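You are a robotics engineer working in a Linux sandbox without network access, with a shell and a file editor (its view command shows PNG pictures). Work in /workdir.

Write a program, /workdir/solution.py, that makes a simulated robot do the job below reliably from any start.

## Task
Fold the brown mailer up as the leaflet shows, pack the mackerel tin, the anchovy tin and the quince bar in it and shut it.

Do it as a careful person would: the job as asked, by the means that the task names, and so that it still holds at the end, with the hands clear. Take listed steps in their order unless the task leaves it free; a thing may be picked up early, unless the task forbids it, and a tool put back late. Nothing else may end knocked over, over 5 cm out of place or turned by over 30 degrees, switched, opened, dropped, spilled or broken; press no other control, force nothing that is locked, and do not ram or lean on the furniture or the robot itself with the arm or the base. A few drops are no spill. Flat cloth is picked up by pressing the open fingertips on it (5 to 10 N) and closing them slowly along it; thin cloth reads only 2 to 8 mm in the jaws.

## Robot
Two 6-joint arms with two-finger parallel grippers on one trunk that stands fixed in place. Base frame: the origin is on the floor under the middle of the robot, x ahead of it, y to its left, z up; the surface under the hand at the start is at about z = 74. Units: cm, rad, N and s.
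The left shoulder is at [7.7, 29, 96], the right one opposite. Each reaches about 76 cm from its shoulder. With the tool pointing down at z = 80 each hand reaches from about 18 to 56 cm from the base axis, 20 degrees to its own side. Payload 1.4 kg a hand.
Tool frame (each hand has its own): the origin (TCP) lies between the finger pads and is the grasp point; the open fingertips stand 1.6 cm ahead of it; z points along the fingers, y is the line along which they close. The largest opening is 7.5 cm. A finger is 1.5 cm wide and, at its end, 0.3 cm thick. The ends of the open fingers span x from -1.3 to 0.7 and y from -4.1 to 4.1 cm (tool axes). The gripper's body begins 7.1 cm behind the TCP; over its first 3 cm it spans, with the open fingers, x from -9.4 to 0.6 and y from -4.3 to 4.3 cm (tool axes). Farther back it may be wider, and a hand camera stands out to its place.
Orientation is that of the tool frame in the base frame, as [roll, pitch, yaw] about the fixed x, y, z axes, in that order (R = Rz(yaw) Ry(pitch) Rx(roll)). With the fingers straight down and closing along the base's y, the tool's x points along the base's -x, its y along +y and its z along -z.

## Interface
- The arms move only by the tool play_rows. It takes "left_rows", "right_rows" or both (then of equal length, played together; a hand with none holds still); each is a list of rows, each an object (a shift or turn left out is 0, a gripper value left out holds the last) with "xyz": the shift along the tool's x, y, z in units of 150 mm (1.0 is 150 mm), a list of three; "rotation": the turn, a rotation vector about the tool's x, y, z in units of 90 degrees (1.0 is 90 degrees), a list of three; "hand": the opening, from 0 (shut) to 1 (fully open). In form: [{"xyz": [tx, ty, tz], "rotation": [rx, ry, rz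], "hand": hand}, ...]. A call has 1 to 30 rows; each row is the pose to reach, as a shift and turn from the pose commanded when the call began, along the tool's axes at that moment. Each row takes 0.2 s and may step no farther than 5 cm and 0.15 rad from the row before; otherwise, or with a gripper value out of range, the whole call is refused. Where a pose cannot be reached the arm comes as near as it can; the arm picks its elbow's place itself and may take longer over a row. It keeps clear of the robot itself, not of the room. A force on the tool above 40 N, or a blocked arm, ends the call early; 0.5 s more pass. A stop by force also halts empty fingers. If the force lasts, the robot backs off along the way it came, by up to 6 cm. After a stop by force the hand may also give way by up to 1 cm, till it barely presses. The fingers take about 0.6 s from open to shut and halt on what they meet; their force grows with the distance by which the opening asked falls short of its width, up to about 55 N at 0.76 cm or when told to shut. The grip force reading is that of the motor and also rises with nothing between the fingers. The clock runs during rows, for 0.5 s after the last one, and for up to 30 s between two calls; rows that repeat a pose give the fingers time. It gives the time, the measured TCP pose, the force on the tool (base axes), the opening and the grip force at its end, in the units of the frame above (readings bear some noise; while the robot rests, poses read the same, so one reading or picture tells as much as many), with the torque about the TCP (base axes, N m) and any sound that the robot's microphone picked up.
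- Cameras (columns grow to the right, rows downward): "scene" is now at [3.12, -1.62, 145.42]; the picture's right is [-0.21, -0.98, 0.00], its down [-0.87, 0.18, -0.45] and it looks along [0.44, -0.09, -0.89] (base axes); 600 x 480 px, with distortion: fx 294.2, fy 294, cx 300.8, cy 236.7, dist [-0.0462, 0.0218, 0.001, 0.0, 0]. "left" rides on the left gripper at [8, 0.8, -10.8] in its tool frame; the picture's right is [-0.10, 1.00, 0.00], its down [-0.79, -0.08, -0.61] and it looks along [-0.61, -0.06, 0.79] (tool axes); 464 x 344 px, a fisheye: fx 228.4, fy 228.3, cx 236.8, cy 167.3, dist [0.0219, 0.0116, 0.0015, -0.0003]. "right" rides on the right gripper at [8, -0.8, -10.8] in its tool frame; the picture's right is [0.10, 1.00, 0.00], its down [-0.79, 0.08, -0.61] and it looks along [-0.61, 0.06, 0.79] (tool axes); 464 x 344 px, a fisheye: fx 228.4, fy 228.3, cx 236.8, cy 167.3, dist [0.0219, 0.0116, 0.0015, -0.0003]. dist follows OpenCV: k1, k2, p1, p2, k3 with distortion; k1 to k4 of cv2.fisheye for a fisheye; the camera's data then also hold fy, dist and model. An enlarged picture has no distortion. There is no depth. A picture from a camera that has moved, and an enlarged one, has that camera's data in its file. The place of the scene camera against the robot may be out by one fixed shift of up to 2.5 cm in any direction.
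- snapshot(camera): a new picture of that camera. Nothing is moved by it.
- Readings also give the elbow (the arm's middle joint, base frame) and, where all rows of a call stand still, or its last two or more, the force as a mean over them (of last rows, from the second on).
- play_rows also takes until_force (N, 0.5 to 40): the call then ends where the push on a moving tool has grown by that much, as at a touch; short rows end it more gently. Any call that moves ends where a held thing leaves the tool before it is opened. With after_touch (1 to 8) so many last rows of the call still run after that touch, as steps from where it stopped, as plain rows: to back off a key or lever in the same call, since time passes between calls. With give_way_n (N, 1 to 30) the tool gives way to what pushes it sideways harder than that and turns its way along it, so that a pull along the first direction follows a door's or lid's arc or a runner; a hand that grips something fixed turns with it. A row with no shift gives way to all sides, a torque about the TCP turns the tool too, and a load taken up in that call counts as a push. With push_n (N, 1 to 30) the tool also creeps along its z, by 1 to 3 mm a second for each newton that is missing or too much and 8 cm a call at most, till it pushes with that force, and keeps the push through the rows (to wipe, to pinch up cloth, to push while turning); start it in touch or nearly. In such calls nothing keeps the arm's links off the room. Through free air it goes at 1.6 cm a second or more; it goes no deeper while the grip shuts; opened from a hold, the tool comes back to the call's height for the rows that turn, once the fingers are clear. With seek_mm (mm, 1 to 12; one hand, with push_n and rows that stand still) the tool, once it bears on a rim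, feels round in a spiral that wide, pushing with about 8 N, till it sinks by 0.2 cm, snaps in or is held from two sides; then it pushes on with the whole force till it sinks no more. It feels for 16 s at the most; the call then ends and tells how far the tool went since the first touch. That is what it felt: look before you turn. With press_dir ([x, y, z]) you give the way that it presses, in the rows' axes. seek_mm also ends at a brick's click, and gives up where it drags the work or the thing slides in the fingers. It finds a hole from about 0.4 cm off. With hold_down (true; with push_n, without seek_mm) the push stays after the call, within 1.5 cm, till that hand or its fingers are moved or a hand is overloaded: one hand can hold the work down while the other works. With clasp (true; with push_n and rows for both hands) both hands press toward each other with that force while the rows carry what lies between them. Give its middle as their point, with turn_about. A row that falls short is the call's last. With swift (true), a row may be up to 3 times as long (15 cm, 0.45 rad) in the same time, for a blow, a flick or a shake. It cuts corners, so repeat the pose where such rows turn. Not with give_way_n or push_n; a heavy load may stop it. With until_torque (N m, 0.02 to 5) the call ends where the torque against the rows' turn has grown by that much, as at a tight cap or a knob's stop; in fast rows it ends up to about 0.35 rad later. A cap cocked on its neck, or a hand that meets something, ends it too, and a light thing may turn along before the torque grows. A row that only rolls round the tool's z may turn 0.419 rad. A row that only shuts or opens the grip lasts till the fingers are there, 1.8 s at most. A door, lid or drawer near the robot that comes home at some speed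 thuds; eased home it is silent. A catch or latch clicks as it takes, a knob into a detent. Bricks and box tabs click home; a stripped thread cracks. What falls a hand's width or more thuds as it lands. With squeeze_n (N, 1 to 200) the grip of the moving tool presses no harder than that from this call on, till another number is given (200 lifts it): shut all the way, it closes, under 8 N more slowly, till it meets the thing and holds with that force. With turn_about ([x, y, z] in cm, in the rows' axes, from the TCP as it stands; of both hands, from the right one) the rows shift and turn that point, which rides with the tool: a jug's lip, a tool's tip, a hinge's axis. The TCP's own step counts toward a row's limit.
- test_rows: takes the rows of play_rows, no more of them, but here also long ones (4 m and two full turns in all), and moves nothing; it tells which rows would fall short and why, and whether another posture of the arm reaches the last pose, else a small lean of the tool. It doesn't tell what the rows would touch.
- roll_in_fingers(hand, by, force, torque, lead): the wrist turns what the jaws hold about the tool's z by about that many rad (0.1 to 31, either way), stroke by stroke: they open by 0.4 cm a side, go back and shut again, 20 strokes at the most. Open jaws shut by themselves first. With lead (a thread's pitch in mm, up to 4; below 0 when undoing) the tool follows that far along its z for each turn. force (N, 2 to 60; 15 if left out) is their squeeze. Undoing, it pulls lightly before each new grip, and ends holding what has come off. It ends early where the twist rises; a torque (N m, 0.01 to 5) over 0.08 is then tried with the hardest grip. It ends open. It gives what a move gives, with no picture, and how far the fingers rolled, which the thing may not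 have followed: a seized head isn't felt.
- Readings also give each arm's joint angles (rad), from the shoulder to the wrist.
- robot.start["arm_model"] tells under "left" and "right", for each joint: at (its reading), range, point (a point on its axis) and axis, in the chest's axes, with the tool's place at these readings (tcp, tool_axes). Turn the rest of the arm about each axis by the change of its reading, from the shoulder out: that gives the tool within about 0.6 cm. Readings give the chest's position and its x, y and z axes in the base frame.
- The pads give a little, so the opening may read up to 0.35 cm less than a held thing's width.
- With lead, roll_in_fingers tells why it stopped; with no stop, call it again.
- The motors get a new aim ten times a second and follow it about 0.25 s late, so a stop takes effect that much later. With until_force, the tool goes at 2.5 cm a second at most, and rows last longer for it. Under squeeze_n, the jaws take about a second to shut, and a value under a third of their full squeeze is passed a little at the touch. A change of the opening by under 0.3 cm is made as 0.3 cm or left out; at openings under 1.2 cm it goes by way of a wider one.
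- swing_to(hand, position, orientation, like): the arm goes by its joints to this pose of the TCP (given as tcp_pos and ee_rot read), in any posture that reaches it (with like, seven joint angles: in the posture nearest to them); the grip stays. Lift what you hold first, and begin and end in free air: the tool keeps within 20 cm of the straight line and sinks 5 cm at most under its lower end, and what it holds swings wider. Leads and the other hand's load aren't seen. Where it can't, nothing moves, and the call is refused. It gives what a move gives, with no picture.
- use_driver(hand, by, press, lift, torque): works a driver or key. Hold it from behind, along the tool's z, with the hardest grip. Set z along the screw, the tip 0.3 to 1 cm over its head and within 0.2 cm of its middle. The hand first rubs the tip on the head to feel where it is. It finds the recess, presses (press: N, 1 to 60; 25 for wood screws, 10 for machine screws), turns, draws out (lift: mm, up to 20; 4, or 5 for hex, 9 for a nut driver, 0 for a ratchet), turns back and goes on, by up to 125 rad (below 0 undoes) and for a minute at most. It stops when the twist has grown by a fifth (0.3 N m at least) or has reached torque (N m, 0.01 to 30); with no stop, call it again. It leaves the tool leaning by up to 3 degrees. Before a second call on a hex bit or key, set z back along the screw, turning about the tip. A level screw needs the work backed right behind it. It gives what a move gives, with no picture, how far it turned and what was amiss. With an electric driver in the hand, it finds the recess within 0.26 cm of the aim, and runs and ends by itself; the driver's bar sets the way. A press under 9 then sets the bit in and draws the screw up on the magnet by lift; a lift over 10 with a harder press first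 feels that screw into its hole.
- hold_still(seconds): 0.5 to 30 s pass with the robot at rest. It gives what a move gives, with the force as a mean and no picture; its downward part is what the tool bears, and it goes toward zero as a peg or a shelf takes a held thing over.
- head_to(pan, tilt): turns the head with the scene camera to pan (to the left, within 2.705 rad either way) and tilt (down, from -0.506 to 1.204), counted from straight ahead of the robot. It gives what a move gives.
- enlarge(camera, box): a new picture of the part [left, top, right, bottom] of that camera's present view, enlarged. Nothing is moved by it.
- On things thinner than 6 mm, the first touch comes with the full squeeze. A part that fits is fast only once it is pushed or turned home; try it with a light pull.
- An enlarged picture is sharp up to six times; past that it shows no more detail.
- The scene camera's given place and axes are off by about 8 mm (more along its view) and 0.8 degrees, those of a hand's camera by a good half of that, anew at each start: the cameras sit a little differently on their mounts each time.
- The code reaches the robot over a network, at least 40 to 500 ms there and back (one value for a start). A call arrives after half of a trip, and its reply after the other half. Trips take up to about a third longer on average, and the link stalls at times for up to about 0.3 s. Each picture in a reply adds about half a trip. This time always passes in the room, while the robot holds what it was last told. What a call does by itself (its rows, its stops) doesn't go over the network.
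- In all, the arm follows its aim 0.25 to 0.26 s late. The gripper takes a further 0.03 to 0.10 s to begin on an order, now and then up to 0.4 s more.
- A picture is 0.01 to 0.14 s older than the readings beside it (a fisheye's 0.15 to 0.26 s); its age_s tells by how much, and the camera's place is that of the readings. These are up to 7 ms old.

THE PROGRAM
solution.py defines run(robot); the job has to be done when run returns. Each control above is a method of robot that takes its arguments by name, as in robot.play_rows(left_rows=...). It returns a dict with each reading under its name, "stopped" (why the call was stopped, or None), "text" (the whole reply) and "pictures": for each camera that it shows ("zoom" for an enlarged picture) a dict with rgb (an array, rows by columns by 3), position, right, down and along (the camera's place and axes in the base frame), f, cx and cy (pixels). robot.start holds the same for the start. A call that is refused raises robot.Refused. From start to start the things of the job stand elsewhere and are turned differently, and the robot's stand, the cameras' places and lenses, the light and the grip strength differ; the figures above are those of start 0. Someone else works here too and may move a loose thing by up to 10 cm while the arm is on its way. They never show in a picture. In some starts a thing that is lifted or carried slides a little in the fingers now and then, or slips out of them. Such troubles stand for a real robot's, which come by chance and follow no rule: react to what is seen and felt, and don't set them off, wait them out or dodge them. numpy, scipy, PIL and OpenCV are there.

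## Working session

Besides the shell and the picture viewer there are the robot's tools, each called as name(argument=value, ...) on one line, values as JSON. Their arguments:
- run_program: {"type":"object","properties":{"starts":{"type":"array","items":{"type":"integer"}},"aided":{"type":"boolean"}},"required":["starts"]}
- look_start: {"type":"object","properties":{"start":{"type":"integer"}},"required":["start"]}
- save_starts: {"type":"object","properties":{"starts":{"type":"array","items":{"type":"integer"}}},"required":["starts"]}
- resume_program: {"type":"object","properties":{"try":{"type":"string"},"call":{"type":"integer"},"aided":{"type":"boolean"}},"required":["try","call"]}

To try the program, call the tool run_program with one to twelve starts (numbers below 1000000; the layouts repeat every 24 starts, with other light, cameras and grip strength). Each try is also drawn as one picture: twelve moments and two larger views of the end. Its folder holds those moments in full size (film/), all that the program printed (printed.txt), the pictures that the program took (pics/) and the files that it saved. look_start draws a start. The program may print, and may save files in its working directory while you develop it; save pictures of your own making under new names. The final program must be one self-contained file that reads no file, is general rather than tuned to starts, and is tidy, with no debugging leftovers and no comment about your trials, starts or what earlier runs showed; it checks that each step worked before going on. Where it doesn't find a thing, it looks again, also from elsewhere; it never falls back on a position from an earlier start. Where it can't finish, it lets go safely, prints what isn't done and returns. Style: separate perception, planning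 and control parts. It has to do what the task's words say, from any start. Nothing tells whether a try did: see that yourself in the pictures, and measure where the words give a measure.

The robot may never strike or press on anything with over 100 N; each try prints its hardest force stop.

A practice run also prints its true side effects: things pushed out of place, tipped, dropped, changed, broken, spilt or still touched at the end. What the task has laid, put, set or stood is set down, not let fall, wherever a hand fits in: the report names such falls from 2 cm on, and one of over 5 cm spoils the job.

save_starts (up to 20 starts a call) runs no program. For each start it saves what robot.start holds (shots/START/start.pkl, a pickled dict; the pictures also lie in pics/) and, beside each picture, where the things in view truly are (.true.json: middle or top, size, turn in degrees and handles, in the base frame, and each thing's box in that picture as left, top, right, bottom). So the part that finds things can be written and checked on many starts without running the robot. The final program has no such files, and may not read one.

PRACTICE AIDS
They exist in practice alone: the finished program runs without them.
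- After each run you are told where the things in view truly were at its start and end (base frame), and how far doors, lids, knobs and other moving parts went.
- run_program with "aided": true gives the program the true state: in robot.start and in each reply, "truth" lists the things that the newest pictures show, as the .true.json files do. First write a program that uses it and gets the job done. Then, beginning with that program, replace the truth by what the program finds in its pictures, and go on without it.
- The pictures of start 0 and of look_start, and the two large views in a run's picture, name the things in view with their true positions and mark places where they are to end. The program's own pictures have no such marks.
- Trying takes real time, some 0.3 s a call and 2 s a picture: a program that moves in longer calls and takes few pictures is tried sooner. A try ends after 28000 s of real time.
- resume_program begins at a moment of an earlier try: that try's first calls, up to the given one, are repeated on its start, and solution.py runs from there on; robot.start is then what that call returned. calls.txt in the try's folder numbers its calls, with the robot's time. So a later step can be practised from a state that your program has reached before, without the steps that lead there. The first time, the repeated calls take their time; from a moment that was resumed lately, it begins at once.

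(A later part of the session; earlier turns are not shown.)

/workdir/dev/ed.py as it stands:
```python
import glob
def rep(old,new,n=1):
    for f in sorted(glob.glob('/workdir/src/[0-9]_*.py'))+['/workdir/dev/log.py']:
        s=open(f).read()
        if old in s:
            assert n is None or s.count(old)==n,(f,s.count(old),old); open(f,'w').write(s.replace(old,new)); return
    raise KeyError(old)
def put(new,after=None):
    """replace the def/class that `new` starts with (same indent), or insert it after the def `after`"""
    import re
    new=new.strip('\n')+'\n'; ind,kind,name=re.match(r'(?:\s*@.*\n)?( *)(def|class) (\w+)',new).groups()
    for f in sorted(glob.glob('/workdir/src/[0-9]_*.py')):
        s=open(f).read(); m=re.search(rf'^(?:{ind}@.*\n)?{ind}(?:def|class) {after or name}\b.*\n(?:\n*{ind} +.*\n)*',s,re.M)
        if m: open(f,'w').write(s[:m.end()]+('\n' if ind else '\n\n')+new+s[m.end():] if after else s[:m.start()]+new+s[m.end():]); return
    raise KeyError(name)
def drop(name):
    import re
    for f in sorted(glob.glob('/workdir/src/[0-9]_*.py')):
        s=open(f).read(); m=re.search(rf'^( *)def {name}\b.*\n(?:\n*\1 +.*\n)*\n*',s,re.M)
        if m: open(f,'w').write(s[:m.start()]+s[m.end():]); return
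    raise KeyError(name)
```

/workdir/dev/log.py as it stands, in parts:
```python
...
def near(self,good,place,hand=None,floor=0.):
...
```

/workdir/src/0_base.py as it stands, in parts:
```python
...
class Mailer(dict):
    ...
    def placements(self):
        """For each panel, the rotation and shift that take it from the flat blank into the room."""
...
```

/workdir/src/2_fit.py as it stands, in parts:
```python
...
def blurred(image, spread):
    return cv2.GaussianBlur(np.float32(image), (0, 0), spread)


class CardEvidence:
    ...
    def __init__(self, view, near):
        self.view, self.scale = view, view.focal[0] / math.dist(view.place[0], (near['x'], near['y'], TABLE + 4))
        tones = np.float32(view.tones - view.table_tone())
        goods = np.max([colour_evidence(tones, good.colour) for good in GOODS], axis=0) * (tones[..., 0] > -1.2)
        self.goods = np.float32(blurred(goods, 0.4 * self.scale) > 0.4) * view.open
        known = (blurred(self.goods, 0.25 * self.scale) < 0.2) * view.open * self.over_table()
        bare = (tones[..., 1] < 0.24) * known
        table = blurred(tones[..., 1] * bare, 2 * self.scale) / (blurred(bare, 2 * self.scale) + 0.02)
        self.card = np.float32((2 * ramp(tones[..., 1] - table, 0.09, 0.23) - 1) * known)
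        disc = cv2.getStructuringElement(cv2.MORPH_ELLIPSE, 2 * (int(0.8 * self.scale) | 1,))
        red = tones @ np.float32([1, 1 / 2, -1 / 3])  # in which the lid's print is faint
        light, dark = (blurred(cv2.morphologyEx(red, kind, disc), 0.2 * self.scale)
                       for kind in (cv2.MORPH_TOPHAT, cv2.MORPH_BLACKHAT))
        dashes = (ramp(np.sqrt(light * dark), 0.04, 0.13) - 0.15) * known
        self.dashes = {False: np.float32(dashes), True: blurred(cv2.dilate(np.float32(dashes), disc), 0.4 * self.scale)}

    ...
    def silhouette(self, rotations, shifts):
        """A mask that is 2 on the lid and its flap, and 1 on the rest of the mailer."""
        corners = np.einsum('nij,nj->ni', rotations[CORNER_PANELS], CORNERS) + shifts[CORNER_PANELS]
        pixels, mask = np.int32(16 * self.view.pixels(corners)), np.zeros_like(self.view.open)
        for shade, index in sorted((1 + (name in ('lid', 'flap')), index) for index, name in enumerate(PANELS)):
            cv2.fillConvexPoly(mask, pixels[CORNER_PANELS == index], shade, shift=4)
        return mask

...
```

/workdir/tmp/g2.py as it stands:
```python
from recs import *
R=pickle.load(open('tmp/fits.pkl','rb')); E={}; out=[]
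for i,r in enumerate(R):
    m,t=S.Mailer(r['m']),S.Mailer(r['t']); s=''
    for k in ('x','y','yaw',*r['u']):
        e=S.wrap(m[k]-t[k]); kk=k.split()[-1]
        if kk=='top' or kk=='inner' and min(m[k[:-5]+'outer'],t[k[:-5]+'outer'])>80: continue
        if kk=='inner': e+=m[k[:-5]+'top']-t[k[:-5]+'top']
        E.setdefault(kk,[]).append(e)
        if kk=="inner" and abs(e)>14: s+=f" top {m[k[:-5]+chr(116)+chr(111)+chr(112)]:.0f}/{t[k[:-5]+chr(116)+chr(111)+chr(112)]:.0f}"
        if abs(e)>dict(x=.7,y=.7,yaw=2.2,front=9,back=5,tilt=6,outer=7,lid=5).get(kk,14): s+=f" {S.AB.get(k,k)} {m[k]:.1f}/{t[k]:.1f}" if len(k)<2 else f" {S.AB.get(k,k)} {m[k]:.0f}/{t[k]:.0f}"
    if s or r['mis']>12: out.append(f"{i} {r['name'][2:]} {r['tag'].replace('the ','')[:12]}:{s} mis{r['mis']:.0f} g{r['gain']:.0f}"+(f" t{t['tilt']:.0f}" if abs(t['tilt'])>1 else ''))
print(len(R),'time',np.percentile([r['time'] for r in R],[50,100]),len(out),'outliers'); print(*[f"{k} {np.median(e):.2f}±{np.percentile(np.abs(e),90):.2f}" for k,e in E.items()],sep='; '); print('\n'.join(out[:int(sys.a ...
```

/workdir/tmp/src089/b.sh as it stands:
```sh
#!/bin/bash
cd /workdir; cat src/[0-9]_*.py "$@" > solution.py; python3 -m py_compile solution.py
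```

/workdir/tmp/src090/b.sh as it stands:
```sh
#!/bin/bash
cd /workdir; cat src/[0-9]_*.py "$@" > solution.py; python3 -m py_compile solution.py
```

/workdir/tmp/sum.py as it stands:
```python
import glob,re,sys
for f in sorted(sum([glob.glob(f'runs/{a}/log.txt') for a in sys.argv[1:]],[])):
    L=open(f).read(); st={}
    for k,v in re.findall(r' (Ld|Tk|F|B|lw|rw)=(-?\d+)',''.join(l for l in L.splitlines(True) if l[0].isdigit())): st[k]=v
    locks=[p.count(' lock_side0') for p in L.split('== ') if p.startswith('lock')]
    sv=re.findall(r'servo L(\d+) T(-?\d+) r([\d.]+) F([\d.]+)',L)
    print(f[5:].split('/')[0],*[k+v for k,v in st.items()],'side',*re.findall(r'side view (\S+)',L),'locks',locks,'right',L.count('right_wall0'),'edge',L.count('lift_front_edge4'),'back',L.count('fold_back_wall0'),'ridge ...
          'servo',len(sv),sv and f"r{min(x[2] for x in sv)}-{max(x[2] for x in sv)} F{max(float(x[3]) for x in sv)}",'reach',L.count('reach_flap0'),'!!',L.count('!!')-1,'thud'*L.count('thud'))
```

```bash
cd /workdir && python3 tmp/sum.py '095_*'
```

```text
095_start100 F89 B89 Ld91 lw96 rw103 Tk89 side 87.9,75.9 locks [2, 1] right 1 edge 1 back 1 ridge 0 clicks 4 servo 15 r4.6-6.8 F6.5 reach 2 !! 0 
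095_start101 F89 B89 Ld91 lw95 rw103 Tk88 side 91.0,69.6 locks [4, 1] right 1 edge 1 back 1 ridge 0 clicks 4 servo 15 r4.7-6.2 F6.2 reach 2 !! 0 
095_start102 F90 B91 Ld91 lw96 rw103 Tk89 side 86.5,77.7 locks [3, 3] right 1 edge 1 back 1 ridge 0 clicks 4 servo 15 r4.6-5.5 F5.8 reach 2 !! 1 
095_start104 F88 B89 Ld91 lw96 rw103 Tk89 side 86.3,74.1 locks [1, 2] right 1 edge 2 back 2 ridge 0 clicks 4 servo 15 r4.7-5.5 F5.7 reach 2 !! 1 
095_start105 F89 B91 Ld91 lw96 rw103 Tk89 side 89.5,73.2 locks [3, 4] right 1 edge 1 back 1 ridge 0 clicks 4 servo 15 r4.6-5.8 F5.8 reach 2 !! 1 
095_start107 F89 B89 Ld91 lw96 rw103 Tk89 side 88.1,74.1 locks [1, 2] right 1 edge 2 back 1 ridge 0 clicks 4 servo 15 r4.4-6.5 F5.4 reach 2 !! 1 
095_start108 F89 B91 Ld92 lw95 rw103 Tk88 side 57.1,41.7 88.6,75.0 locks [3, 3] right 1 edge 1 back 1 ridge 0 clicks 4 servo 22 r4.5-6.4 F5.7 reach 3 !! 0 
095_start110 F89 B91 Ld89 lw96 rw103 Tk89 side 92.1,66.9 locks [3, 3] right 1 edge 1 back 1 ridge 0 clicks 4 servo 15 r4.5-5.3 F6.1 reach 2 !! 1 
095_start115 F89 B91 Ld91 Tk89 lw96 rw103 side 89.7,89.9 locks [2, 1] right 1 edge 1 back 1 ridge 0 clicks 4 servo 16 r4.6-6.8 F6.2 reach 2 !! 0 
095_start117 F89 B91 Ld91 lw95 rw103 Tk89 side 91.9,66.0 locks [1, 0] right 1 edge 1 back 1 ridge 0 clicks 4 servo 14 r4.6-6.8 F6.6 reach 2 !! 0 
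095_start97 F91 B88 Ld92 lw96 rw103 Tk88 side 56.4,41.7 92.7,90.0 locks [4, 5] right 1 edge 1 back 1 ridge 0 clicks 4 servo 21 r4.5-6.2 F5.3 reach 3 !! 0 
095_start99 F84 B75 Ld-0 side locks [] right 0 edge 2 back 1 ridge 0 clicks 0 servo 0 [] reach 0 !! 6 
```

```bash
cd /workdir && ./py - <<'E'
from ed import *
rep("""        bare = (tones[..., 1] < 0.24) * known
        table = blurred(tones[..., 1] * bare, 2 * self.scale) / (blurred(bare, 2 * self.scale) + 0.02)
""","""        # The table beside the card takes on some of its warmth, and brightly lit card is pale.
        bare = (tones[..., 1] < np.where(self.silhouette(*near.placements()), 0.12, 0.24)) * known
        table = blurred(tones[..., 1] * bare, 2 * self.scale) / (blurred(bare, 2 * self.scale) + 0.05)
""")
E
src/b.sh dev/log.py; ./py tmp/g1.py '095_*' same; ./py tmp/g2.py 40 | grep -v "shut lid"
```

```text
349 time [0.52 1.06] 22 outliers
x 0.00±0.20; y 0.00±0.15; yaw 0.00±0.65; front 1.30±2.77; back 0.07±1.23; tilt 0.00±2.00; ear 2.03±7.50; outer -0.35±1.86; wing -2.07±12.10; lid 0.35±44.46; flap -96.80±103.06
8 5s100:195 fold left ea: lfe 123/86 mis0 g13
38 5s101:228 fold left ea: lfe 123/87 mis1 g57
69 5s102:248 fold left ea: lfe 123/85 mis0 g79
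94 5s104:156 raise front : F 77/87 mis1 g15
132 5s105:263 fold left ea: lfe 122/89 mis0 g50
172 5s107:295 lock left wa: F 76/90 mis1 g5
312 5s97:278 fold left ea: lfe 109/89 mis0 g7
338 5s99:217 raise front : F 74/49 mis3 g25 t8
339 5s99:222 raise front : F 57/86 mis0 g33
```

```bash
cd /workdir && grep -n '^==' runs/095_start97/log.txt | tail -3; awk '/== shut the lid/{f=1} f' runs/095_start97/log.txt | cut -c1-150
```

```text
264:== fold the left wing (call 436, 782s)
276:== place the box for shutting (call 448, 814s)
280:== shut the lid (call 452, 823s)
== shut the lid (call 452, 823s)
453 hold_packed_box0 |l -3.1,-6.3,4.8 w2.42 
454 hold_packed_box1 |l -3.1,-6.5,4.7 w0.26 
455 hold_packed_box2 |l -3.3,-6.7,4.5 w0.26 
456 fold_wing0 |r 13.2,8.9,10.5 d0.2,-0.2,-0.8 
457 fold_wing1 box 42.4,0.1,-82 z0.2 t2 Ld=8 rw=36 |r 12.2,3.8,10.4 d0.0,-0.5,-0.9 w3.94 
458 fold_wing2 Ld=4 rw=62 |r 11.2,2.9,11.4 w5.94 
459 fold_wing3 box 42.4,0.1,-82 rw=87 |r 9.9,2.3,11.6 d-0.2,-0.5,0.3 w5.96 
460 fold_wing4 Ld=-3 rw=144 |r 6.6,4.4,11.9 d0.2,0.4,0.6 w4.17 
461 fold_wing5 Ld=2 rw=172 |r 6.7,6.0,12.0 d0.1,-0.0,0.7 w0.6 
462 take_lid0 |r 6.5,5.8,14.1 d0.6,-0.3,-0.5 w0.58 
463 take_lid1 |r 6.7,5.7,5.8 d0.6,-0.6,-0.6 w0.58 
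464 take_lid2 |l -5.8,-6.6,9.3 w2.06 
465 lower_lid0 |l -19.9,-7.3,17.6 
466 lower_lid1 Ld=77 |r 6.6,0.4,7.3 w0.58 
468 reach_flap0 |l -1.3,-10.2,12.0 
   servo L77 T-3 r4.7 F3.0
469 push_flap0 Tk=9 |l -1.4,-10.9,10.0 |r 6.6,0.4,7.3 w0.58 
   servo L77 T4 r4.8 F3.8
470 push_flap0 Tk=14 |l -1.4,-10.9,9.5 |r 6.6,0.4,7.3 w0.58 
   servo L77 T9 r4.7 F5.0
471 push_flap0 Tk=22 |l -1.4,-11.1,8.8 |r 6.6,0.4,7.3 w0.58 
   servo L77 T18 r5.0 F5.3
472 push_flap0 Tk=34 |l -1.9,-11.4,7.5 d-0.5,-0.8,-0.6 |r 6.6,0.4,7.3 w0.58 
   servo L77 T31 r5.4 F4.4
473 push_flap0 Tk=43 |l -1.9,-10.9,6.7 d-0.5,-1.2,-0.7 |r 6.6,0.4,7.3 w0.58 
   servo L77 T40 r5.3 F4.7
474 push_flap0 Tk=50 |l -1.9,-10.5,6.1 d-0.5,-1.0,-0.6 |r 6.6,0.3,7.3 w0.58 
475 leave_flap0 Tk=23 |l -1.5,-11.0,10.9 
476 raise_lid0 box 42.5,0.3,-84 Ld=52 |r 6.7,6.0,5.7 d0.4,-0.1,-0.8 w0.58 |l -1.2,-6.9,18.2 
478 reach_flap0 |l -1.5,-7.6,16.8 
   servo L52 T22 r4.7 F3.0
479 push_flap0 Tk=38 |l -1.8,-8.6,14.5 |r 6.6,5.9,5.6 d0.4,-0.2,-0.8 w0.58 
   servo L53 T31 r4.9 F3.2
480 push_flap0 Tk=42 |l -1.6,-8.4,13.8 |r 6.6,5.8,5.5 d0.4,-0.3,-0.9 w0.6 
   servo L54 T34 r4.5 F5.0
481 push_flap0 Tk=47 |l -2.3,-9.8,12.0 d-0.8,-1.0,-1.1 |r 6.6,5.8,5.5 d0.4,-0.3,-0.9 w0.6 
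   servo L54 T52 r6.2 F3.5
482 push_flap0 Tk=59 |l -2.3,-9.4,10.8 d-0.9,-2.0,-1.3 |r 6.7,5.8,5.5 d0.3,-0.3,-1.0 w0.6 
   servo L54 T64 r6.2 F3.0
483 push_flap0 Tk=65 |l -2.2,-9.1,10.3 d-0.9,-2.1,-1.1 |r 6.6,5.9,5.5 d0.3,-0.3,-1.0 w0.6 
   servo L54 T69 r6.2 F4.1
484 push_flap0 Tk=70 m:42.7,4.6,1.3,-170 |l -2.3,-8.7,9.9 d-1.0,-1.8,-1.2 |r 6.6,5.9,5.5 d0.3,-0.2,-1.0 w0.6 
   servo L54 T76 r6.2 F4.9
485 push_flap0 Tk=79 a:43.1,-2.3,1.2,-174 q:41.9,3.9,3.2,-176 |l -2.4,-8.1,9.3 d-1.1,-1.5,-1.7 |r 6.5,5.8,5.5 d0.3,-0.2,-1.0 w0.6 
   servo L53 T85 r6.1 F5.2
486 push_flap0 box 42.7,0.5,-86 Tk=87 |l -2.2,-7.3,8.8 d-1.2,-1.2,-2.0 |r 6.5,5.9,5.5 d0.3,-0.2,-0.9 w0.6 
   servo L53 T95 r6.2 F5.3
487 push_flap0 Tk=94 |l -2.3,-6.6,8.5 d-1.2,-1.0,-2.0 |r 6.5,5.8,5.5 d0.3,-0.2,-1.0 w0.58 
488 tuck_flap0 Tk=101 |l -2.4,-5.9,8.3 d-1.2,-0.7,-1.6 
489 tuck_flap1 box 44.0,0.1,-93 Ld=63 Tk=97 m:44.6,4.2,1.4,-178 a:44.0,-2.7,1.2,178 q:43.7,3.6,3.3,176 |l -1.8,-6.7,6.3 d-1.1,0.4,-0.2 |r 5.8,5.9,6.2 
490 press_lid_home0 Ld=73 Tk=54 |l -2.2,-5.5,12.5 |r 5.7,6.1,5.9 d0.6,0.5,-0.6 w0.58 
491 press_lid_home1 |l -3.7,2.4,9.3 
492 press_lid_home2 |l -3.9,2.2,7.6 
493 press_lid_home3 Ld=86 rw=103 |r 13.9,6.6,5.9 d0.0,-0.3,-0.6 w1.48 |l -4.3,2.1,6.6 d-0.6,-0.4,-0.5 
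494 press_lid_home4 Tk=49 |r 5.6,-4.5,12.6 
495 press_lid_home5 Tk=36 |r 6.4,-4.6,6.9 d0.9,-0.0,0.4 |l -4.0,2.0,6.8 
496 press_lid_home6 |l -7.1,1.6,11.7 d-0.0,-0.3,-1.0 
497 press_lid_home7 Ld=64 Tk=42 |r 8.9,-4.2,12.1 
498 rest0 |l -40.9,-18.9,19.9 |r 42.9,-14.7,19.6 
   seen Ld=90 Tk=90
502 rest0 Ld=55 |l -40.8,-19.0,20.1 
   side view 56.4,41.7
503 retake_lid0 |l -11.1,-1.2,3.4 
504 retake_lid1 |r 10.4,-3.6,9.0 w6.01 
505 retake_lid2 box 45.2,0.3,-93 Ld=58 rw=172 m:45.7,4.4,1.3,-177 a:45.2,-2.5,1.2,179 q:44.8,3.8,3.2,177 |r 6.6,-1.8,11.1 d0.6,0.2,0.3 w0.6 |l -10.6,-
506 retake_lid3 Ld=62 |l -17.8,-3.1,7.8 d-0.0,-0.5,-0.7 |r 7.0,5.0,6.2 w0.6 
507 lower_lid0 |l -19.3,-7.8,17.8 
508 lower_lid1 Ld=80 a:45.3,-2.4,1.2,-180 |r 6.7,-1.0,7.2 d0.0,-0.1,-0.6 w0.61 
510 raise_lid0 box 45.9,1.0,-92 B=88 Ld=56 m:46.3,5.0,1.3,-176 a:46.0,-1.9,1.2,-180 q:45.4,4.4,3.2,178 |r 6.8,5.1,6.4 w0.6 |l -0.6,-7.2,18.6 
512 reach_flap0 |l -1.3,-7.9,15.6 
   servo L52 T39 r4.7 F3.0
513 push_flap0 Tk=54 |l -1.8,-8.6,12.6 d-0.5,-0.5,-0.6 |r 6.6,4.9,6.3 d-0.4,-0.6,-0.1 w0.6 
   servo L52 T53 r5.3 F2.5
514 push_flap0 Tk=67 |l -1.7,-7.6,11.8 d-0.4,-0.5,-0.6 |r 6.7,4.8,6.3 d-0.4,-0.7,-0.1 w0.6 
   servo L53 T65 r4.7 F2.5
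515 push_flap0 Tk=76 |l -1.6,-7.2,11.2 |r 6.6,4.8,6.3 d-0.4,-0.8,-0.2 w0.6 
   servo L53 T74 r4.6 F2.8
516 push_flap0 Tk=90 |l -1.5,-6.6,10.3 |r 6.5,4.7,6.3 d-0.5,-0.8,-0.2 w0.6 
   servo L53 T86 r4.7 F2.5
517 push_flap0 Tk=100 |l -1.5,-6.0,9.6 |r 6.5,4.7,6.2 d-0.5,-0.9,-0.2 w0.61 
   servo L53 T97 r4.8 F2.5
518 push_flap0 Tk=110 |l -1.5,-5.2,9.2 |r 6.5,4.7,6.2 d-0.5,-0.9,-0.2 w0.61 
519 tuck_flap0 Tk=119 |l -1.6,-4.3,9.1 d-0.4,0.2,-0.7 
520 tuck_flap1 box 46.3,1.3,-94 Ld=76 a:46.3,-1.7,1.2,179 |l -1.8,-5.0,6.4 d-1.0,0.8,-0.1 |r 6.1,4.7,5.8 d-0.4,-1.5,-0.6 w0.6 
521 press_lid_home0 Tk=116 |l -2.1,-3.8,12.6 |r 6.2,5.1,6.2 d-0.3,-1.1,-0.3 w0.58 
522 press_lid_home1 |l -2.5,4.3,9.3 
523 press_lid_home2 |l -2.8,4.0,7.3 
524 press_lid_home3 Ld=92 Tk=88 rw=103 |r 15.5,6.4,6.0 w1.48 |l -3.1,3.7,6.3 d-0.7,-0.4,-0.9 
525 press_lid_home4 |r 6.0,-3.9,12.6 
526 press_lid_home5 |r 7.2,-4.2,6.2 d1.3,-0.4,-0.4 |l -2.8,3.6,6.5 d-0.4,-0.5,-0.2 
527 press_lid_home6 |l -5.8,3.7,11.6 d0.1,-0.2,-1.0 
528 press_lid_home7 |r 9.4,-4.1,11.7 d0.1,-0.3,-0.9 
529 rest0 |l -39.1,-21.9,19.9 |r 44.7,-16.3,19.6 
   seen Ld=48 Tk=44 rw=89
533 rest0 |l -39.0,-21.9,20.1 
   side view 92.7,90.0
!! The mailer is folded, packed and shut.
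```

```bash
cd /workdir && awk '/== shut the lid/{f=1} f' runs/095_start108/log.txt | cut -c1-150 | sed -n 28,66p; grep -n "^def \|^# ----\|^class " src/3_plan.py | sed -n 1,200p | tail -32
```

```text
431 push_flap0 Tk=39 |l -2.4,-11.0,5.6 d-0.8,-1.9,-1.0 |r 6.7,0.7,7.1 d0.4,0.0,-0.7 w0.54 
   servo L78 T46 r6.0 F5.7
432 push_flap0 box 42.7,0.2,-83 Tk=42 m:42.3,4.2,1.3,9 q:42.1,3.4,3.2,7 |l -2.4,-10.9,5.3 d-1.0,-1.5,-1.1 |r 6.7,0.6,7.1 d0.5,0.2,-0.7 w0.54 
433 leave_flap0 Tk=18 |l -1.5,-11.2,11.2 
434 raise_lid0 box 42.4,0.1,-85 Ld=52 |r 6.8,6.3,5.6 d0.9,0.1,-0.9 w0.54 |l -1.5,-6.8,18.3 
436 reach_flap0 |l -1.4,-7.5,17.0 
   servo L52 T22 r4.7 F3.0
437 push_flap0 Tk=32 |l -1.5,-8.2,15.0 |r 6.7,6.2,5.5 d0.9,-0.0,-0.9 w0.58 
   servo L52 T28 r5.0 F4.0
438 push_flap0 Tk=36 |l -1.6,-8.3,14.2 |r 6.7,6.1,5.4 d0.9,-0.1,-1.1 w0.58 
   servo L54 T31 r4.7 F5.7
439 push_flap0 Tk=46 |l -2.3,-9.5,12.6 d-0.8,-1.2,-0.8 |r 6.7,6.1,5.4 d0.9,-0.1,-1.1 w0.58 
   servo L54 T47 r6.0 F4.2
440 push_flap0 Tk=53 |l -2.4,-9.4,11.1 d-1.0,-2.2,-1.4 |r 6.7,6.1,5.4 d0.8,-0.1,-1.1 w0.58 
   servo L54 T60 r6.4 F3.4
441 push_flap0 Tk=61 |l -2.4,-9.1,10.4 d-1.0,-2.2,-1.3 |r 6.7,6.0,5.4 d0.8,-0.1,-1.1 w0.58 
   servo L54 T68 r6.4 F3.9
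442 push_flap0 Tk=66 |l -2.4,-8.7,10.1 d-1.1,-2.1,-1.3 |r 6.7,6.0,5.3 d0.8,-0.1,-1.1 w0.58 
   servo L53 T74 r6.3 F5.1
443 push_flap0 Tk=74 |l -2.4,-8.2,9.5 d-1.2,-1.7,-1.7 |r 6.6,6.1,5.4 d0.8,0.0,-1.1 w0.58 
   servo L52 T82 r6.3 F5.4
444 push_flap0 box 42.7,0.2,-86 Tk=85 a:43.6,-2.7,1.2,-176 |l -2.4,-7.3,8.9 d-1.2,-1.3,-2.1 |r 6.6,6.0,5.4 d0.8,-0.0,-1.1 w0.58 
   servo L52 T94 r6.4 F5.1
445 push_flap0 Tk=93 |l -2.4,-6.5,8.5 d-1.3,-1.2,-2.2 |r 6.7,6.0,5.4 d0.8,0.0,-1.0 w0.58 
446 tuck_flap0 Tk=102 |l -2.4,-5.7,8.2 d-1.3,-0.7,-1.7 
447 tuck_flap1 box 43.0,0.4,-89 z0.5 t3 Ld=71 Tk=92 m:43.0,4.3,2.0,3 t3 q:42.8,3.4,3.9,1 t3 |l -2.1,-6.6,4.8 d-1.4,-0.7,-1.7 |r 6.7,6.1,5.6 d0.5,-0.2,
448 press_lid_home0 box 43.0,0.1,-89 Ld=74 Tk=49 m:43.0,4.0,1.3,4 q:42.7,3.2,3.2,2 |l -2.5,-4.2,12.6 |r 6.5,6.5,5.7 d0.6,0.2,-0.7 w0.54 
449 press_lid_home1 |l -3.1,3.7,9.4 
450 press_lid_home2 |l -3.3,3.6,7.3 
451 press_lid_home3 Ld=86 rw=103 |r 14.9,6.4,6.0 d0.2,-0.4,-0.4 w1.55 |l -3.6,3.5,6.6 d-0.5,-0.4,-0.5 
452 press_lid_home4 |r 5.7,-4.0,12.4 d0.3,-0.6,0.1 
453 press_lid_home5 Tk=32 |r 6.4,-4.1,6.8 d1.0,-0.3,0.3 |l -3.3,3.5,6.7 
454 press_lid_home6 |l -6.7,3.5,11.9 d-0.1,-0.1,-0.7 
455 press_lid_home7 Ld=64 Tk=40 |r 8.9,-3.9,11.9 d0.0,-0.3,-0.7 
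456 rest0 |l -41.8,-14.8,19.6 d0.2,0.5,-0.4 |r 41.8,-16.7,19.4 
   seen Ld=41 Tk=17 rw=86
460 rest0 Ld=55 |l -42.1,-15.0,19.8 
   side view 57.1,41.7
461 retake_lid0 |l -11.1,-1.0,3.5 d0.2,0.4,0.5 
550:def side_aim(frame, x, z, tilt, force=(0, 0), opening=0.0, pad=0.0, back=22.0, y=-1.0):
557:def raising_aim(frame, angle):
565:def plan_lift_side(frame):
579:def plan_turn_side_over(frame):
597:def plan_regain_side(frame, outer):
610:def plan_roll_side_down(frame):
623:def plan_lock_side(frame, squeeze):
636:def plan_leave_side(frame):
642:def ridge_aim(frame, press, y=0.0):
647:def plan_press_ridge(frame):
654:# ---- The lid
663:def wing_aim(frame, angle, push=0.0, radius=3.7, height=4.85, opening=None, lid=0.0):
674:def plan_hold_packed_box(frame):
679:def plan_fold_wing(frame, wing):
691:def plan_leave_wing(frame):
696:def plan_take_lid(frame):
705:def plan_retake_lid(frame, lid):
717:def lid_hold(frame, angle, press=8.0, brace=0.0, opening=None, x=6.2, through=0.0):
724:def swung_out(angle, along, outward=0.0):
729:def swing_of(offset):
734:def place_on_flap(frame, lid, point):
740:def flap_aim(frame, lid, flap, push=0.0, lever=FLAP_LEVER, gap=0.0, x=-1.5):
747:def lid_top_aim(frame, hand, along, lid, press=0.0):
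753:def plan_lower_lid(frame, lid):
760:def plan_reach_flap(frame, lid, flap):
764:def plan_push_flap(frame, lid, flap, lever, push, holder):
770:def plan_leave_flap(frame, lid, flap):
774:def plan_raise_lid(frame):
780:def plan_tuck_flap(frame, push):
788:def plan_press_lid_home(frame):
804:def plan_push_lid_down(frame, lid):
811:def side_view_aim(frame):
```

```bash
cd /workdir && sed -n 654,815p src/3_plan.py; sed -n 1,125p src/3_plan.py
```

```text
# ---- The lid

PINCHING_LID = leaning(60, 0, 182)
LID_AND_WING = ('lid with its wing', 0.38, 1.6)
LID_ON_FINGER, LID_FOR_TUCKING = 77, 52
LID_HINGE = np.array([0, 6.4, 6.45])
FLAP_LEVER = 4.7


def wing_aim(frame, angle, push=0.0, radius=3.7, height=4.85, opening=None, lid=0.0):
    """The front finger on the outside of a wing, that high up the lid; the other finger passes behind the lid."""
    c, s = cos_sin(angle)
    along, outside, swung = np.array([c, -s, 0]), np.array([s, c, 0]), turned(x=lid)
    if opening is None:
        opening = np.interp(angle, (0, 60, 100, 150), (0, 6, 6, 4))
    rotation = turned(z=np.interp(angle, (40, 120), (-20, 0))) @ leaning(60, 0, np.interp(angle, (60, 140), (205, 182)))
    return frame.aim(LID_HINGE + (9.2, 0, 0) + swung @ (height * UP + radius * along + 0.3 * outside), swung @ rotation,
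                     push * swung @ (0.2 * along - outside), opening, finger(-opening / 2))


def plan_hold_packed_box(frame):
    """The far hand holds the front wall by its top, above the goods."""
    yield from plan_grip_front(frame.far, frame, Mailer(front=90), press=15, radius=4.2, opening=2.4)


def plan_fold_wing(frame, wing):
    """Pushes a wing round from the angle at which it stands, and squeezes it flat against the lid."""
    def at(angle, push=0.0, **kwargs):
        return wing_aim(frame, angle, push * (wing < 15 or angle > wing + 20), **kwargs)

    yield Move({frame.near: [at(0, radius=11, height=8.5), at(-25, radius=9, height=6.5), at(-35, radius=4.7)]}, step=3)
    for angles, push, most in (((-5, 10, 25, 40), 4.5, 11), ((60,), 4.2, 7), ((80,), 4, 7), ((100, 115, 130, 145), 3.5, 7)):
        yield Move({frame.near: [at(angle, push) for angle in angles]}, step=1, insist=most)
    yield Move({frame.near: [at(160, radius=3.3, opening=1.9), at(180, radius=2.5, opening=0)]}, wait=15, squeeze=30,
               holds=LID_AND_WING)


def plan_leave_wing(frame):
    yield Move({frame.near: [wing_aim(frame, angle, radius=radius, opening=opening) for angle, radius, opening in (
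        (160, 3, 2.3), (140, 3.7, 4.5), (120, 4, 6.8), (85, 5, 6.8), (45, 9, 6.8))]}, step=0.8, squeeze=FULL_SQUEEZE)


def plan_take_lid(frame):
    """Moves the right hand's hold on the lid and its flattened wing farther from the hinge."""
    yield Move({'right': [wing_aim(frame, angle, 0, radius, height, opening) for angle, radius, height, opening in (
        (160, 3, 4.85, 2.3), (135, 3.8, 4.85, 4.5), (135, 3.8, 8.85, 4.5), (160, 3.5, 8.35, 1.9), (180, 3.3, 8.15, 0))]},
               step=1, wait=4, squeeze=FULL_SQUEEZE, holds=LID_AND_WING)
    yield Move({'right': [lid_hold(frame, 0)]})
    yield from plan_let_go('left', front_grip(frame, 90, 4.2), 2, 6)


def plan_retake_lid(frame, lid):
    """Takes a lid that has sprung back ajar, while the left fingers stand beside the box as a stop."""
    stop = frame.aim((-11.2, -1.5, 3), leaning(52, 180, 180), opening=0)
    yield Move({'left': [stop.drawn_back(8, 0), stop.shifted(frame.axes @ (-2, 0, 0)), stop]}, step=3)
    beside = wing_aim(frame, 80, 0, 3.4, 9.5, 6, lid)
    yield Move({'right': [beside.drawn_back(8, 6), beside]}, step=3)
    yield Move({'right': [wing_aim(frame, angle, push, 3.6, height, opening, lid) for angle, push, height, opening in (
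        (135, 2.5, 9, 4.5), (160, 2.5, 8.5, 1.9), (180, 0, 8.3, 0))], 'left': [stop.but(force=frame.axes @ (1.5, 0, 0))]},
               step=1, wait=4, squeeze=FULL_SQUEEZE, holds=LID_AND_WING)
    yield Move({'left': [stop, stop.drawn_back(9)], 'right': [lid_hold(frame, lid)]})


def lid_hold(frame, angle, press=8.0, brace=0.0, opening=None, x=6.2, through=0.0):
    """The right hand's hold on the lid. It presses `through` the place that far from the hinge."""
    c, s = cos_sin(angle)
    return frame.aim((x, 6.4 - through * s, 6.45 + through * c), turned(x=angle) @ PINCHING_LID, (0, -brace, -press),
                     opening, FINGERTIP - (7.9 - through) * PINCHING_LID.T @ UP)


def swung_out(angle, along, outward=0.0):
    """From a hinge to a point on a panel that has swung so far from upright toward the front."""
    return turned(x=angle) @ (0, outward, along)


def swing_of(offset):
    """The angle and the radius of such a point."""
    return heading_of((offset[2], -offset[1])), math.hypot(*offset[1:])


def place_on_flap(frame, lid, point):
    """The flap's angle if a fingertip at this point bears on it, and the fingertip's lever."""
    angle, lever = swing_of(frame.local(point) - LID_HINGE - swung_out(lid, 12.44))
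    return wrap(angle - lid), lever


def flap_aim(frame, lid, flap, push=0.0, lever=FLAP_LEVER, gap=0.0, x=-1.5):
    """The left hand's shut fingers on the outside of the tuck flap, pushing a little toward its edge."""
    point = LID_HINGE + (x, 0, 0) + swung_out(lid, 12.44) + swung_out(lid + flap, lever, 0.45 + gap)
    return frame.aim(point, turned(x=np.interp(lid + flap, (135, 189), (0, 35))) @ leaning(50, 180, 180),
                     push * swung_out(lid + flap, 0.25, -1), 0)


def lid_top_aim(frame, hand, along, lid, press=0.0):
    c, s = cos_sin(lid)
    x, toward, camera = (-3, 180, 250) if hand == 'left' else (5, 0, -70)
    return frame.aim((x, 6.4 - along * s, 6.7 + along * c), leaning(35, toward, camera), (0, 0, -press), 0)


def plan_lower_lid(frame, lid):
    """Bends the lid down until the finger under it rests on the side wall."""
    yield Move({'left': [flap_aim(frame, 60, 0, gap=3, x=-20)]}, step=3)
    yield Move({'right': [lid_hold(frame, angle, 7) for angle in range(10, 71, 10) if angle > lid]
                + [lid_hold(frame, LID_ON_FINGER, 8, through=6)]}, holds=LID_AND_WING)


def plan_reach_flap(frame, lid, flap):
    yield Move({'left': [flap_aim(frame, lid, flap - 15, gap=3), flap_aim(frame, lid, flap - 5, gap=0.5)]}, step=3)


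def plan_push_flap(frame, lid, flap, lever, push, holder):
    """One step on from the angle `flap`, making up for a lever that has grown or shrunk."""
    yield Move({'left': [flap_aim(frame, lid, flap + 15, push, np.clip(2 * FLAP_LEVER - lever, 3.8, 5.6))],
                'right': [holder.but(force=holder.force + frame.axes @ (0, -flap / 25, 0))]}, step=1)


def plan_leave_flap(frame, lid, flap):
    yield Move({'left': [flap_aim(frame, lid, angle, gap=gap) for angle, gap in np.linspace((flap, 0), (10, 1.5), 5)]})


def plan_raise_lid(frame):
    """So far that the flap's edge clears the front wall."""
    yield Move({'right': [lid_hold(frame, 65, 5), lid_hold(frame, 50, 5), lid_hold(frame, 50, 7)],
                'left': [flap_aim(frame, lid, 10, gap=1.5) for lid in (65, 50)]}, holds=LID_AND_WING)


def plan_tuck_flap(frame, push):
    """Keeps the flap folded past the square while the lid comes down, until its edge is inside."""
    lids = (56, 62, 68, 74)
    yield Move({'left': [flap_aim(frame, LID_FOR_TUCKING + 2, 120, push, 4)]}, step=1)
    yield Move({'left': [flap_aim(frame, lid, 118, push, lever) for lid, lever in zip(lids, (3.7, 3.5, 3.3, 3.3))],
                'right': [lid_hold(frame, lid, 8, 5) for lid in lids]}, step=1)


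def plan_press_lid_home(frame):
    """The left hand holds the box down by its hinge while the right one slips out and presses the lid shut."""
    holding, front = lid_top_aim(frame, 'left', 1.8, 75, 10), lid_top_aim(frame, 'right', 10, 75)
    yield Move({'left': [flap_aim(frame, 73, 100, lever=3), flap_aim(frame, 73, 98, lever=3, gap=2),
                         flap_aim(frame, 65, 50, lever=3, gap=2), lid_top_aim(frame, 'left', 10, 75).shifted(3 * UP)],
                'right': [lid_hold(frame, 74, 5)]})
    yield from plan_press('left', holding, 2.5)
    yield Move({'right': [lid_hold(frame, 72, 0)] + [lid_hold(frame, 72, 0, opening=1.5)] * 2 + [lid_hold(frame, 72, 0, x=15)],
                'left': [holding.but(force=frame.axes @ (-3, 0, -10))]}, squeeze=FULL_SQUEEZE)
    yield Move({'right': [front.shifted(frame.axes @ (10, 0, 4), 0), front.shifted(3 * UP)]}, step=3)
    yield Move({'right': [lid_top_aim(frame, 'right', 10, lid, press) for lid, press in ((75, 2), (83, 5), (91, 12))],
                'left': [lid_top_aim(frame, 'left', 1.8, 90, 4)]}, step=1, wait=2)
    yield from plan_lift_off('left', lid_top_aim(frame, 'left', 1.8, 90))
    yield from plan_lift_off('right', lid_top_aim(frame, 'right', 10, 90))


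def plan_push_lid_down(frame, lid):
    """For a lid whose flap is inside already."""
    yield from plan_press('right', lid_top_aim(frame, 'right', 10, lid, 3), 4)
    yield Move({'right': [lid_top_aim(frame, 'right', 10, 91, 12)]}, step=1, wait=2)
    yield from plan_lift_off('right', lid_top_aim(frame, 'right', 10, 90))


def side_view_aim(frame):
    """From here the left hand's camera shows the lid against the table."""
    return frame.aim((-19, -1, 24), leaning(40, 180, 180), opening=FULL_OPENING)


# ======================================================================================
# Planning
# ======================================================================================

@dataclass(frozen=True)
class Aim:
    """A point of the tool is to be at a place and push there with a force. No opening keeps the last one."""
    point: np.ndarray
    rotation: np.ndarray
    force: tuple = (0, 0, 0)
    opening: float = None
    tool_point: tuple = tuple(FINGERTIP)

    @property
    def position(self):
        return self.point - self.rotation @ self.tool_point

    def but(self, **changes):
        return replace(self, **{'opening': None, **changes})

    def slack(self, opening=None):
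        return self.but(force=(0, 0, 0), opening=opening)

    def shifted(self, by, opening=None):
        return replace(self.slack(opening), point=self.point + by)

    def drawn_back(self, distance, opening=None):
        return self.shifted(-distance * self.rotation[:, 2], opening)

    def toward(self, goal, part):
        start = self.position + self.rotation @ goal.tool_point
        return replace(goal, point=start + part * (goal.point - start),
                       rotation=self.rotation @ turned(*part * turn_vector(self.rotation.T @ goal.rotation)),
                       force=np.add(np.multiply(1 - part, self.force), np.multiply(part, goal.force)),
                       opening=self.opening if goal.opening is None else goal.opening)


@dataclass
class Move:
    """Aims for one hand or both, passed in step with each other."""
    paths: dict
    step: float = 2.0      # cm a row
    turn: float = 8.0      # degrees a row
    wait: int = 0          # rows at rest at the end
    squeeze: float = None  # limit of the grip's force from here on
    insist: float = 0.0    # the first hand's last push may grow to this force while the hand lags
    within: float = None   # the most by which the first hand may lag in the end
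    firm: bool = False     # a stop by force only ends the move
    holds: tuple = None    # what must be in the fingers afterwards: name, least and most width


FULL_SQUEEZE = 200
PAD = 0.1  # from a fingertip's pad to its middle
FLAT_POSE = np.array([41.0, 12.0, 180.0])     # the front wall lies before the left hand
PRESSING_POSE = np.array([38.5, 20.0, 173.0])  # the left wrist can press that wall right over
LID_POSE = np.array([38.0, 7.0, 180.0])       # the right hand reaches under the lid
HALFWAY_POSE = np.array([39.0, 3.0, -120.0])  # the left hand hands over to the right one
WORK_POSE = np.array([39.0, 0.0, -90.0])      # the front wall faces the robot
SHUTTING_POSE = np.array([42.5, 0.0, -80.0])  # the right wrist can follow the lid down


class Frame:
    """The mailer's frame. For its left side it is mirrored, so that one plan serves both sides:
    the hand `near` works at +x and the hand `far` comes from -x."""

    def __init__(self, pose, side='right'):
        self.near, self.far = side, OTHER[side]
        self.origin = np.array([pose[0], pose[1], TABLE])
        self.axes = turned(z=pose[2]) @ np.diag([-SIDE[side], 1, 1])
        self.tool_mirror = np.diag([1, -SIDE[side], 1])

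    def tilted(self, tilt):
        """The frame of a base that is lifted at its front."""
        frame = copy.copy(self)
        frame.origin, frame.axes = self.origin + 6.4 * cos_sin(tilt)[1] * UP, self.axes @ turned(x=-tilt)
        return frame

    def point(self, x, y, z=0.0):
        return self.origin + self.axes @ (x, y, z)

    def local(self, point):
        return self.axes.T @ (point - self.origin)

    def aim(self, point, rotation, force=(0, 0, 0), opening=None, tool_point=FINGERTIP):
        return Aim(self.point(*point), self.axes @ rotation @ self.tool_mirror, self.axes @ force, opening,
                   self.tool_mirror @ tool_point)


def finger(offset):
    """The tool point at the tip of a finger that stands this far along the tool's y."""
    return FINGERTIP + (0, offset, 0)


def feasible(hand, aim, margin=0.1):
    joints = inverse_kinematics(hand, aim.position, aim.rotation)
    return joint_margin(joints) > margin and joints[2] > 0.65 and body_gap(*arm_spheres(hand, joints)) > 1.3


def rest_aim(hand):
    return Aim(np.array([27.0, 42.0 * SIDE[hand], 94.0]), leaning(0, 0, 180))


def plan_rest(*hands):
    yield Move({hand: [rest_aim(hand)] for hand in hands or SIDE}, step=4.5)


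def plan_press(hand, aim, above):
    """Sets the shut fingers down and lets the force of the aim grow."""
    yield Move({hand: [aim.shifted(above * UP, 0), aim.shifted(1.7 * UP)]}, step=4)
    yield Move({hand: [aim.but(force=-4 * UP), aim]}, step=0.8)


def plan_lift_off(hand, aim, distance=6):
    yield Move({hand: [aim.slack(), aim.shifted(UP), aim.shifted(UP).drawn_back(distance)]})


def plan_let_go(hand, aim, opening=3.3, distance=9):
    yield Move({hand: [aim.slack()] + [aim.slack(opening)] * 3 + [aim.drawn_back(distance)]}, squeeze=FULL_SQUEEZE)


def calibration_aims(hand, mailer, count=13):
    """Postures in free air, as unlike each other as can be, from which the hand's camera shows the blank."""
    target, options = Frame(mailer.pose).point(*PIVOT), []
    for x, y, z, tilt, toward, camera in itertools.product(
            (35, 45), (2, 16), (83, 89), (15, 35, 55), (80, 130, 180), range(0, 360, 45)):
```

```bash
cd /workdir && cat tmp/f1.py; for r in runs/090_* runs/095_*; do echo -n "${r#runs/} "; grep -B2 -A1 ' tuck_flap0' $r/log.txt | sed -e 's/[maq]:[^ ]*//g' -e 's/|r.*//' -e 's/^[0-9]* //' -e 's/_flap//' -e 's/box [^ ]*//' | tr -s ' ' | tr '\n' ';' | cut -c1-330; echo; done
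```

```text
"""flap part of the closing over friction / stiffness / offsets"""
import sys,time,glob,pickle,io,copy,os; sys.path[:0]=['/workdir','/workdir/dev']
import sim,solution as S,numpy as np
from multiprocessing import Pool
D=S.D; S.go_local(); S._print=lambda *a:None
SEEDS=[9,16,2,7,8,11,23,5,4,1]
def one(i):
    rng=np.random.default_rng(i); seed=SEEDS[i%10]; D.noise=1.; D.rng=rng; D.out=open(f'/workdir/tmp/Lf{i}.txt','w'); D.ckdir='/tmp/ckx'; D.last={}
    job=S.resume(None,f'/workdir/tmp/ck{seed}/ckshut_the_lid.pkl'); r=job.arms.robot; mu=rng.uniform(.15,.7); st=rng.uniform(15,29); off=rng.normal(0,.25,3)-(0,0,.3)
    for n in('tip','mid'):
        for k in(1,-1): r.m.geom(f'left {n}{k}').friction[0]=mu
    r.len[r.N.index('flap')]=st; r.len[r.N.index('lid')]=st; job.arms.errors['left'].shift=job.arms.errors['left'].shift+off; r.worst=0; D.skip=None; job.unsure=()
    T=[]; cr=r.creases; r.creases=lambda:(T.append(r.angles()["right wing"]),cr())
    try: job.shut_lid(0); e=''
    except S.Mishap as m: e=str(m)[:60]
    a=r.angles(); ok=a['lid']>85 and a['flap']>80
    return ok,f"{i} mu{mu:.2f} st{st:.0f} off{S.vs(off)} lid {a['lid']:.0f} flap {a['flap']:.0f} max {r.hi[r.N.index('flap')]:.0f} {e}".replace(" max ",f" max {(np.array(T)>166).sum()*.02:.0f}s,{np.percentile(T,70):.0f},")
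if __name__=='__main__':
    R=Pool(2).map(one,eval(sys.argv[1]),1); print(sum(r[0] for r in R),'of',len(R),' max:',*[r[1].split('max ')[1].split()[0] for r in R]); [print(r[1]) for r in R if not r[0]]
090_start32  servo L54 T100 r4.6 F3.7;push0 Tk=116 |l -1.9,-4.7,9.3 ;tuck0 Tk=121 |l -2.0,-4.2,9.4 d-0.4,0.3,-0.4 ;tuck1 Ld=72 |l -2.2,-4.9,6.2 d-0.8,0.5,-0.4 ;

090_start35  servo L54 T99 r5.3 F3.6;push0 Tk=109 |l -2.1,-5.3,8.9 d-0.7,-0.4,-1.0 ;tuck0 Tk=119 |l -2.2,-4.4,9.1 d-0.9,0.3,-0.7 ;tuck1 Ld=74 |l -2.3,-4.9,6.1 d-1.0,0.7,-0.4 ;

090_start38  servo L54 T88 r5.2 F4.1;push0 Tk=104 |l -2.6,-5.8,9.1 d-0.6,-0.1,-1.0 ;tuck0 Tk=116 |l -2.6,-4.6,9.0 d-0.8,0.0,-0.8 ;tuck1 Ld=71 Tk=121 |l -2.7,-4.5,6.3 d-1.0,0.9,-0.3 ;

090_start39  servo L56 T91 r4.8 F3.3;push0 Tk=108 |l -1.5,-5.5,8.8 ;tuck0 Tk=121 |l -1.8,-4.3,8.9 d-0.6,0.3,-0.9 ;tuck1 Ld=73 |l -1.9,-4.7,6.3 d-1.1,0.9,-0.3 ;

090_start41  servo L55 T92 r5.0 F3.1;push0 Tk=106 |l -1.8,-5.6,8.9 d-0.7,-0.0,-0.6 ;tuck0 Tk=119 |l -1.9,-4.4,9.1 d-1.0,0.2,-0.8 ;tuck1 Ld=73 |l -1.9,-4.7,6.2 d-1.1,0.9,-0.4 ;

090_start44  servo L54 T90 r5.0 F3.4;push0 Tk=105 |l -1.4,-5.8,9.1 d-0.3,-0.1,-0.6 ;tuck0 Tk=121 |l -1.8,-4.2,9.2 d-0.6,0.4,-0.6 ;tuck1 Ld=73 |l -1.8,-4.7,6.4 d-0.9,0.9,-0.2 ;

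090_start46  servo L53 T99 r5.2 F3.9;push0 Tk=113 |l -2.2,-5.2,8.9 d-1.0,-0.1,-1.0 ;tuck0 Tk=117 |l -2.4,-4.6,9.0 d-1.1,0.0,-0.9 ;tuck1 Ld=72 Tk=120 |l -2.3,-4.9,6.1 d-1.2,0.8,-0.4 ;

090_start53  servo L55 T88 r4.6 F3.9;push0 Tk=110 |l -2.5,-5.4,9.1 ;tuck0 Tk=124 |l -2.7,-4.1,9.3 d-0.5,0.4,-0.6 ;tuck1 Ld=72 Tk=120 |l -2.9,-5.0,6.3 d-1.0,0.6,-0.2 ;

095_start100  servo L55 T87 r5.0 F4.2;push0 Tk=106 |l -1.9,-5.7,9.0 d-0.3,0.1,-0.6 ;tuck0 Tk=122 |l -2.0,-4.3,9.1 d-0.5,0.3,-0.7 ;tuck1 Ld=72 |l -2.1,-4.9,6.3 d-0.8,0.6,-0.2 ;

095_start101  servo L55 T88 r5.0 F4.0;push0 Tk=107 |l -2.7,-5.6,9.2 d-0.5,0.1,-0.5 ;tuck0 Tk=122 |l -2.9,-4.3,9.2 d-0.7,0.2,-0.6 ;tuck1 Ld=72 |l -3.0,-4.9,6.3 d-1.0,0.7,-0.2 ;

095_start102  servo L54 T87 r4.9 F4.2;push0 Tk=107 |l -1.1,-5.8,9.2 d-0.5,0.2,-0.5 ;tuck0 Tk=122 |l -1.3,-4.3,9.2 d-0.7,0.3,-0.6 ;tuck1 Ld=72 |l -1.5,-4.9,6.3 d-1.0,0.7,-0.2 ;

095_start104  servo L55 T88 r5.0 F3.9;push0 Tk=107 |l -2.1,-5.6,9.2 d-0.5,0.1,-0.5 ;tuck0 Tk=123 |l -2.4,-4.1,9.3 d-0.8,0.4,-0.5 ;tuck1 Ld=72 Tk=119 |l -2.5,-4.8,6.2 d-1.0,0.4,-0.4 ;

095_start105  servo L56 T87 r4.6 F4.2;push0 Tk=105 |l -1.2,-5.7,9.1 d-0.2,0.6,-0.1 ;tuck0 Tk=118 |l -1.5,-4.5,9.2 d-0.6,0.3,-0.7 ;tuck1 Ld=72 |l -1.7,-4.9,6.4 d-0.9,0.9,-0.1 ;

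095_start107  servo L56 T91 r5.0 F3.3;push0 Tk=107 |l -2.1,-5.7,8.7 d-0.5,-0.1,-0.7 ;tuck0 Tk=122 |l -2.4,-4.2,8.9 d-0.8,0.2,-0.9 ;tuck1 Ld=73 |l -2.5,-4.8,6.1 d-1.4,0.7,-0.5 ;

095_start108  servo L52 T94 r6.4 F5.1;push0 Tk=93 |l -2.4,-6.5,8.5 d-1.3,-1.2,-2.2 ;tuck0 Tk=102 |l -2.4,-5.7,8.2 d-1.3,-0.7,-1.7 ;tuck1 z0.5 t3 Ld=71 Tk=92 t3 t3 |l -2.1,-6.6,4.8 d-1.4,-0.7,-1.7 ;--; servo L53 T93 r4.7 F2.5;push0 Tk=105 |l -1.5,-5.3,9.4 ;tuck0 Tk=119 |l -1.9,-4.1,9.2 d-0.4,0.1,-0.6 ;tuck1 Ld=76 |l -2.0,-4.7,6.4 d-0.8,0.6,-0

095_start110  servo L54 T89 r4.8 F3.8;push0 Tk=109 |l -2.5,-5.5,9.3 d-0.4,0.3,-0.3 ;tuck0 Tk=122 |l -2.6,-4.1,9.4 d-0.6,0.4,-0.4 ;tuck1 Ld=72 Tk=119 |l -2.9,-4.8,6.3 d-0.9,0.5,-0.3 ;

095_start115  servo L56 T96 r5.1 F3.9;push0 Tk=109 |l -1.6,-5.4,8.7 d-0.5,-0.1,-0.7 ;tuck0 Tk=118 |l -1.7,-4.6,8.9 d-0.7,0.1,-0.9 ;tuck1 Ld=73 |l -1.9,-4.9,6.2 d-1.0,0.6,-0.4 ;

095_start117  servo L55 T87 r5.0 F4.1;push0 Tk=107 |l -2.1,-5.5,9.1 d-0.4,0.1,-0.6 ;tuck0 Tk=123 |l -2.3,-4.1,9.2 d-0.6,0.2,-0.7 ;tuck1 Ld=73 Tk=119 |l -2.4,-4.8,6.2 d-0.9,0.4,-0.3 ;

095_start97  servo L53 T95 r6.2 F5.3;push0 Tk=94 |l -2.3,-6.6,8.5 d-1.2,-1.0,-2.0 ;tuck0 Tk=101 |l -2.4,-5.9,8.3 d-1.2,-0.7,-1.6 ;tuck1 Ld=63 Tk=97 |l -1.8,-6.7,6.3 d-1.1,0.4,-0.2 ;--; servo L53 T97 r4.8 F2.5;push0 Tk=110 |l -1.5,-5.2,9.2 ;tuck0 Tk=119 |l -1.6,-4.3,9.1 d-0.4,0.2,-0.7 ;tuck1 Ld=76 |l -1.8,-5.0,6.4 d-1.0,0.8,-0.1 ;

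095_start99 
```

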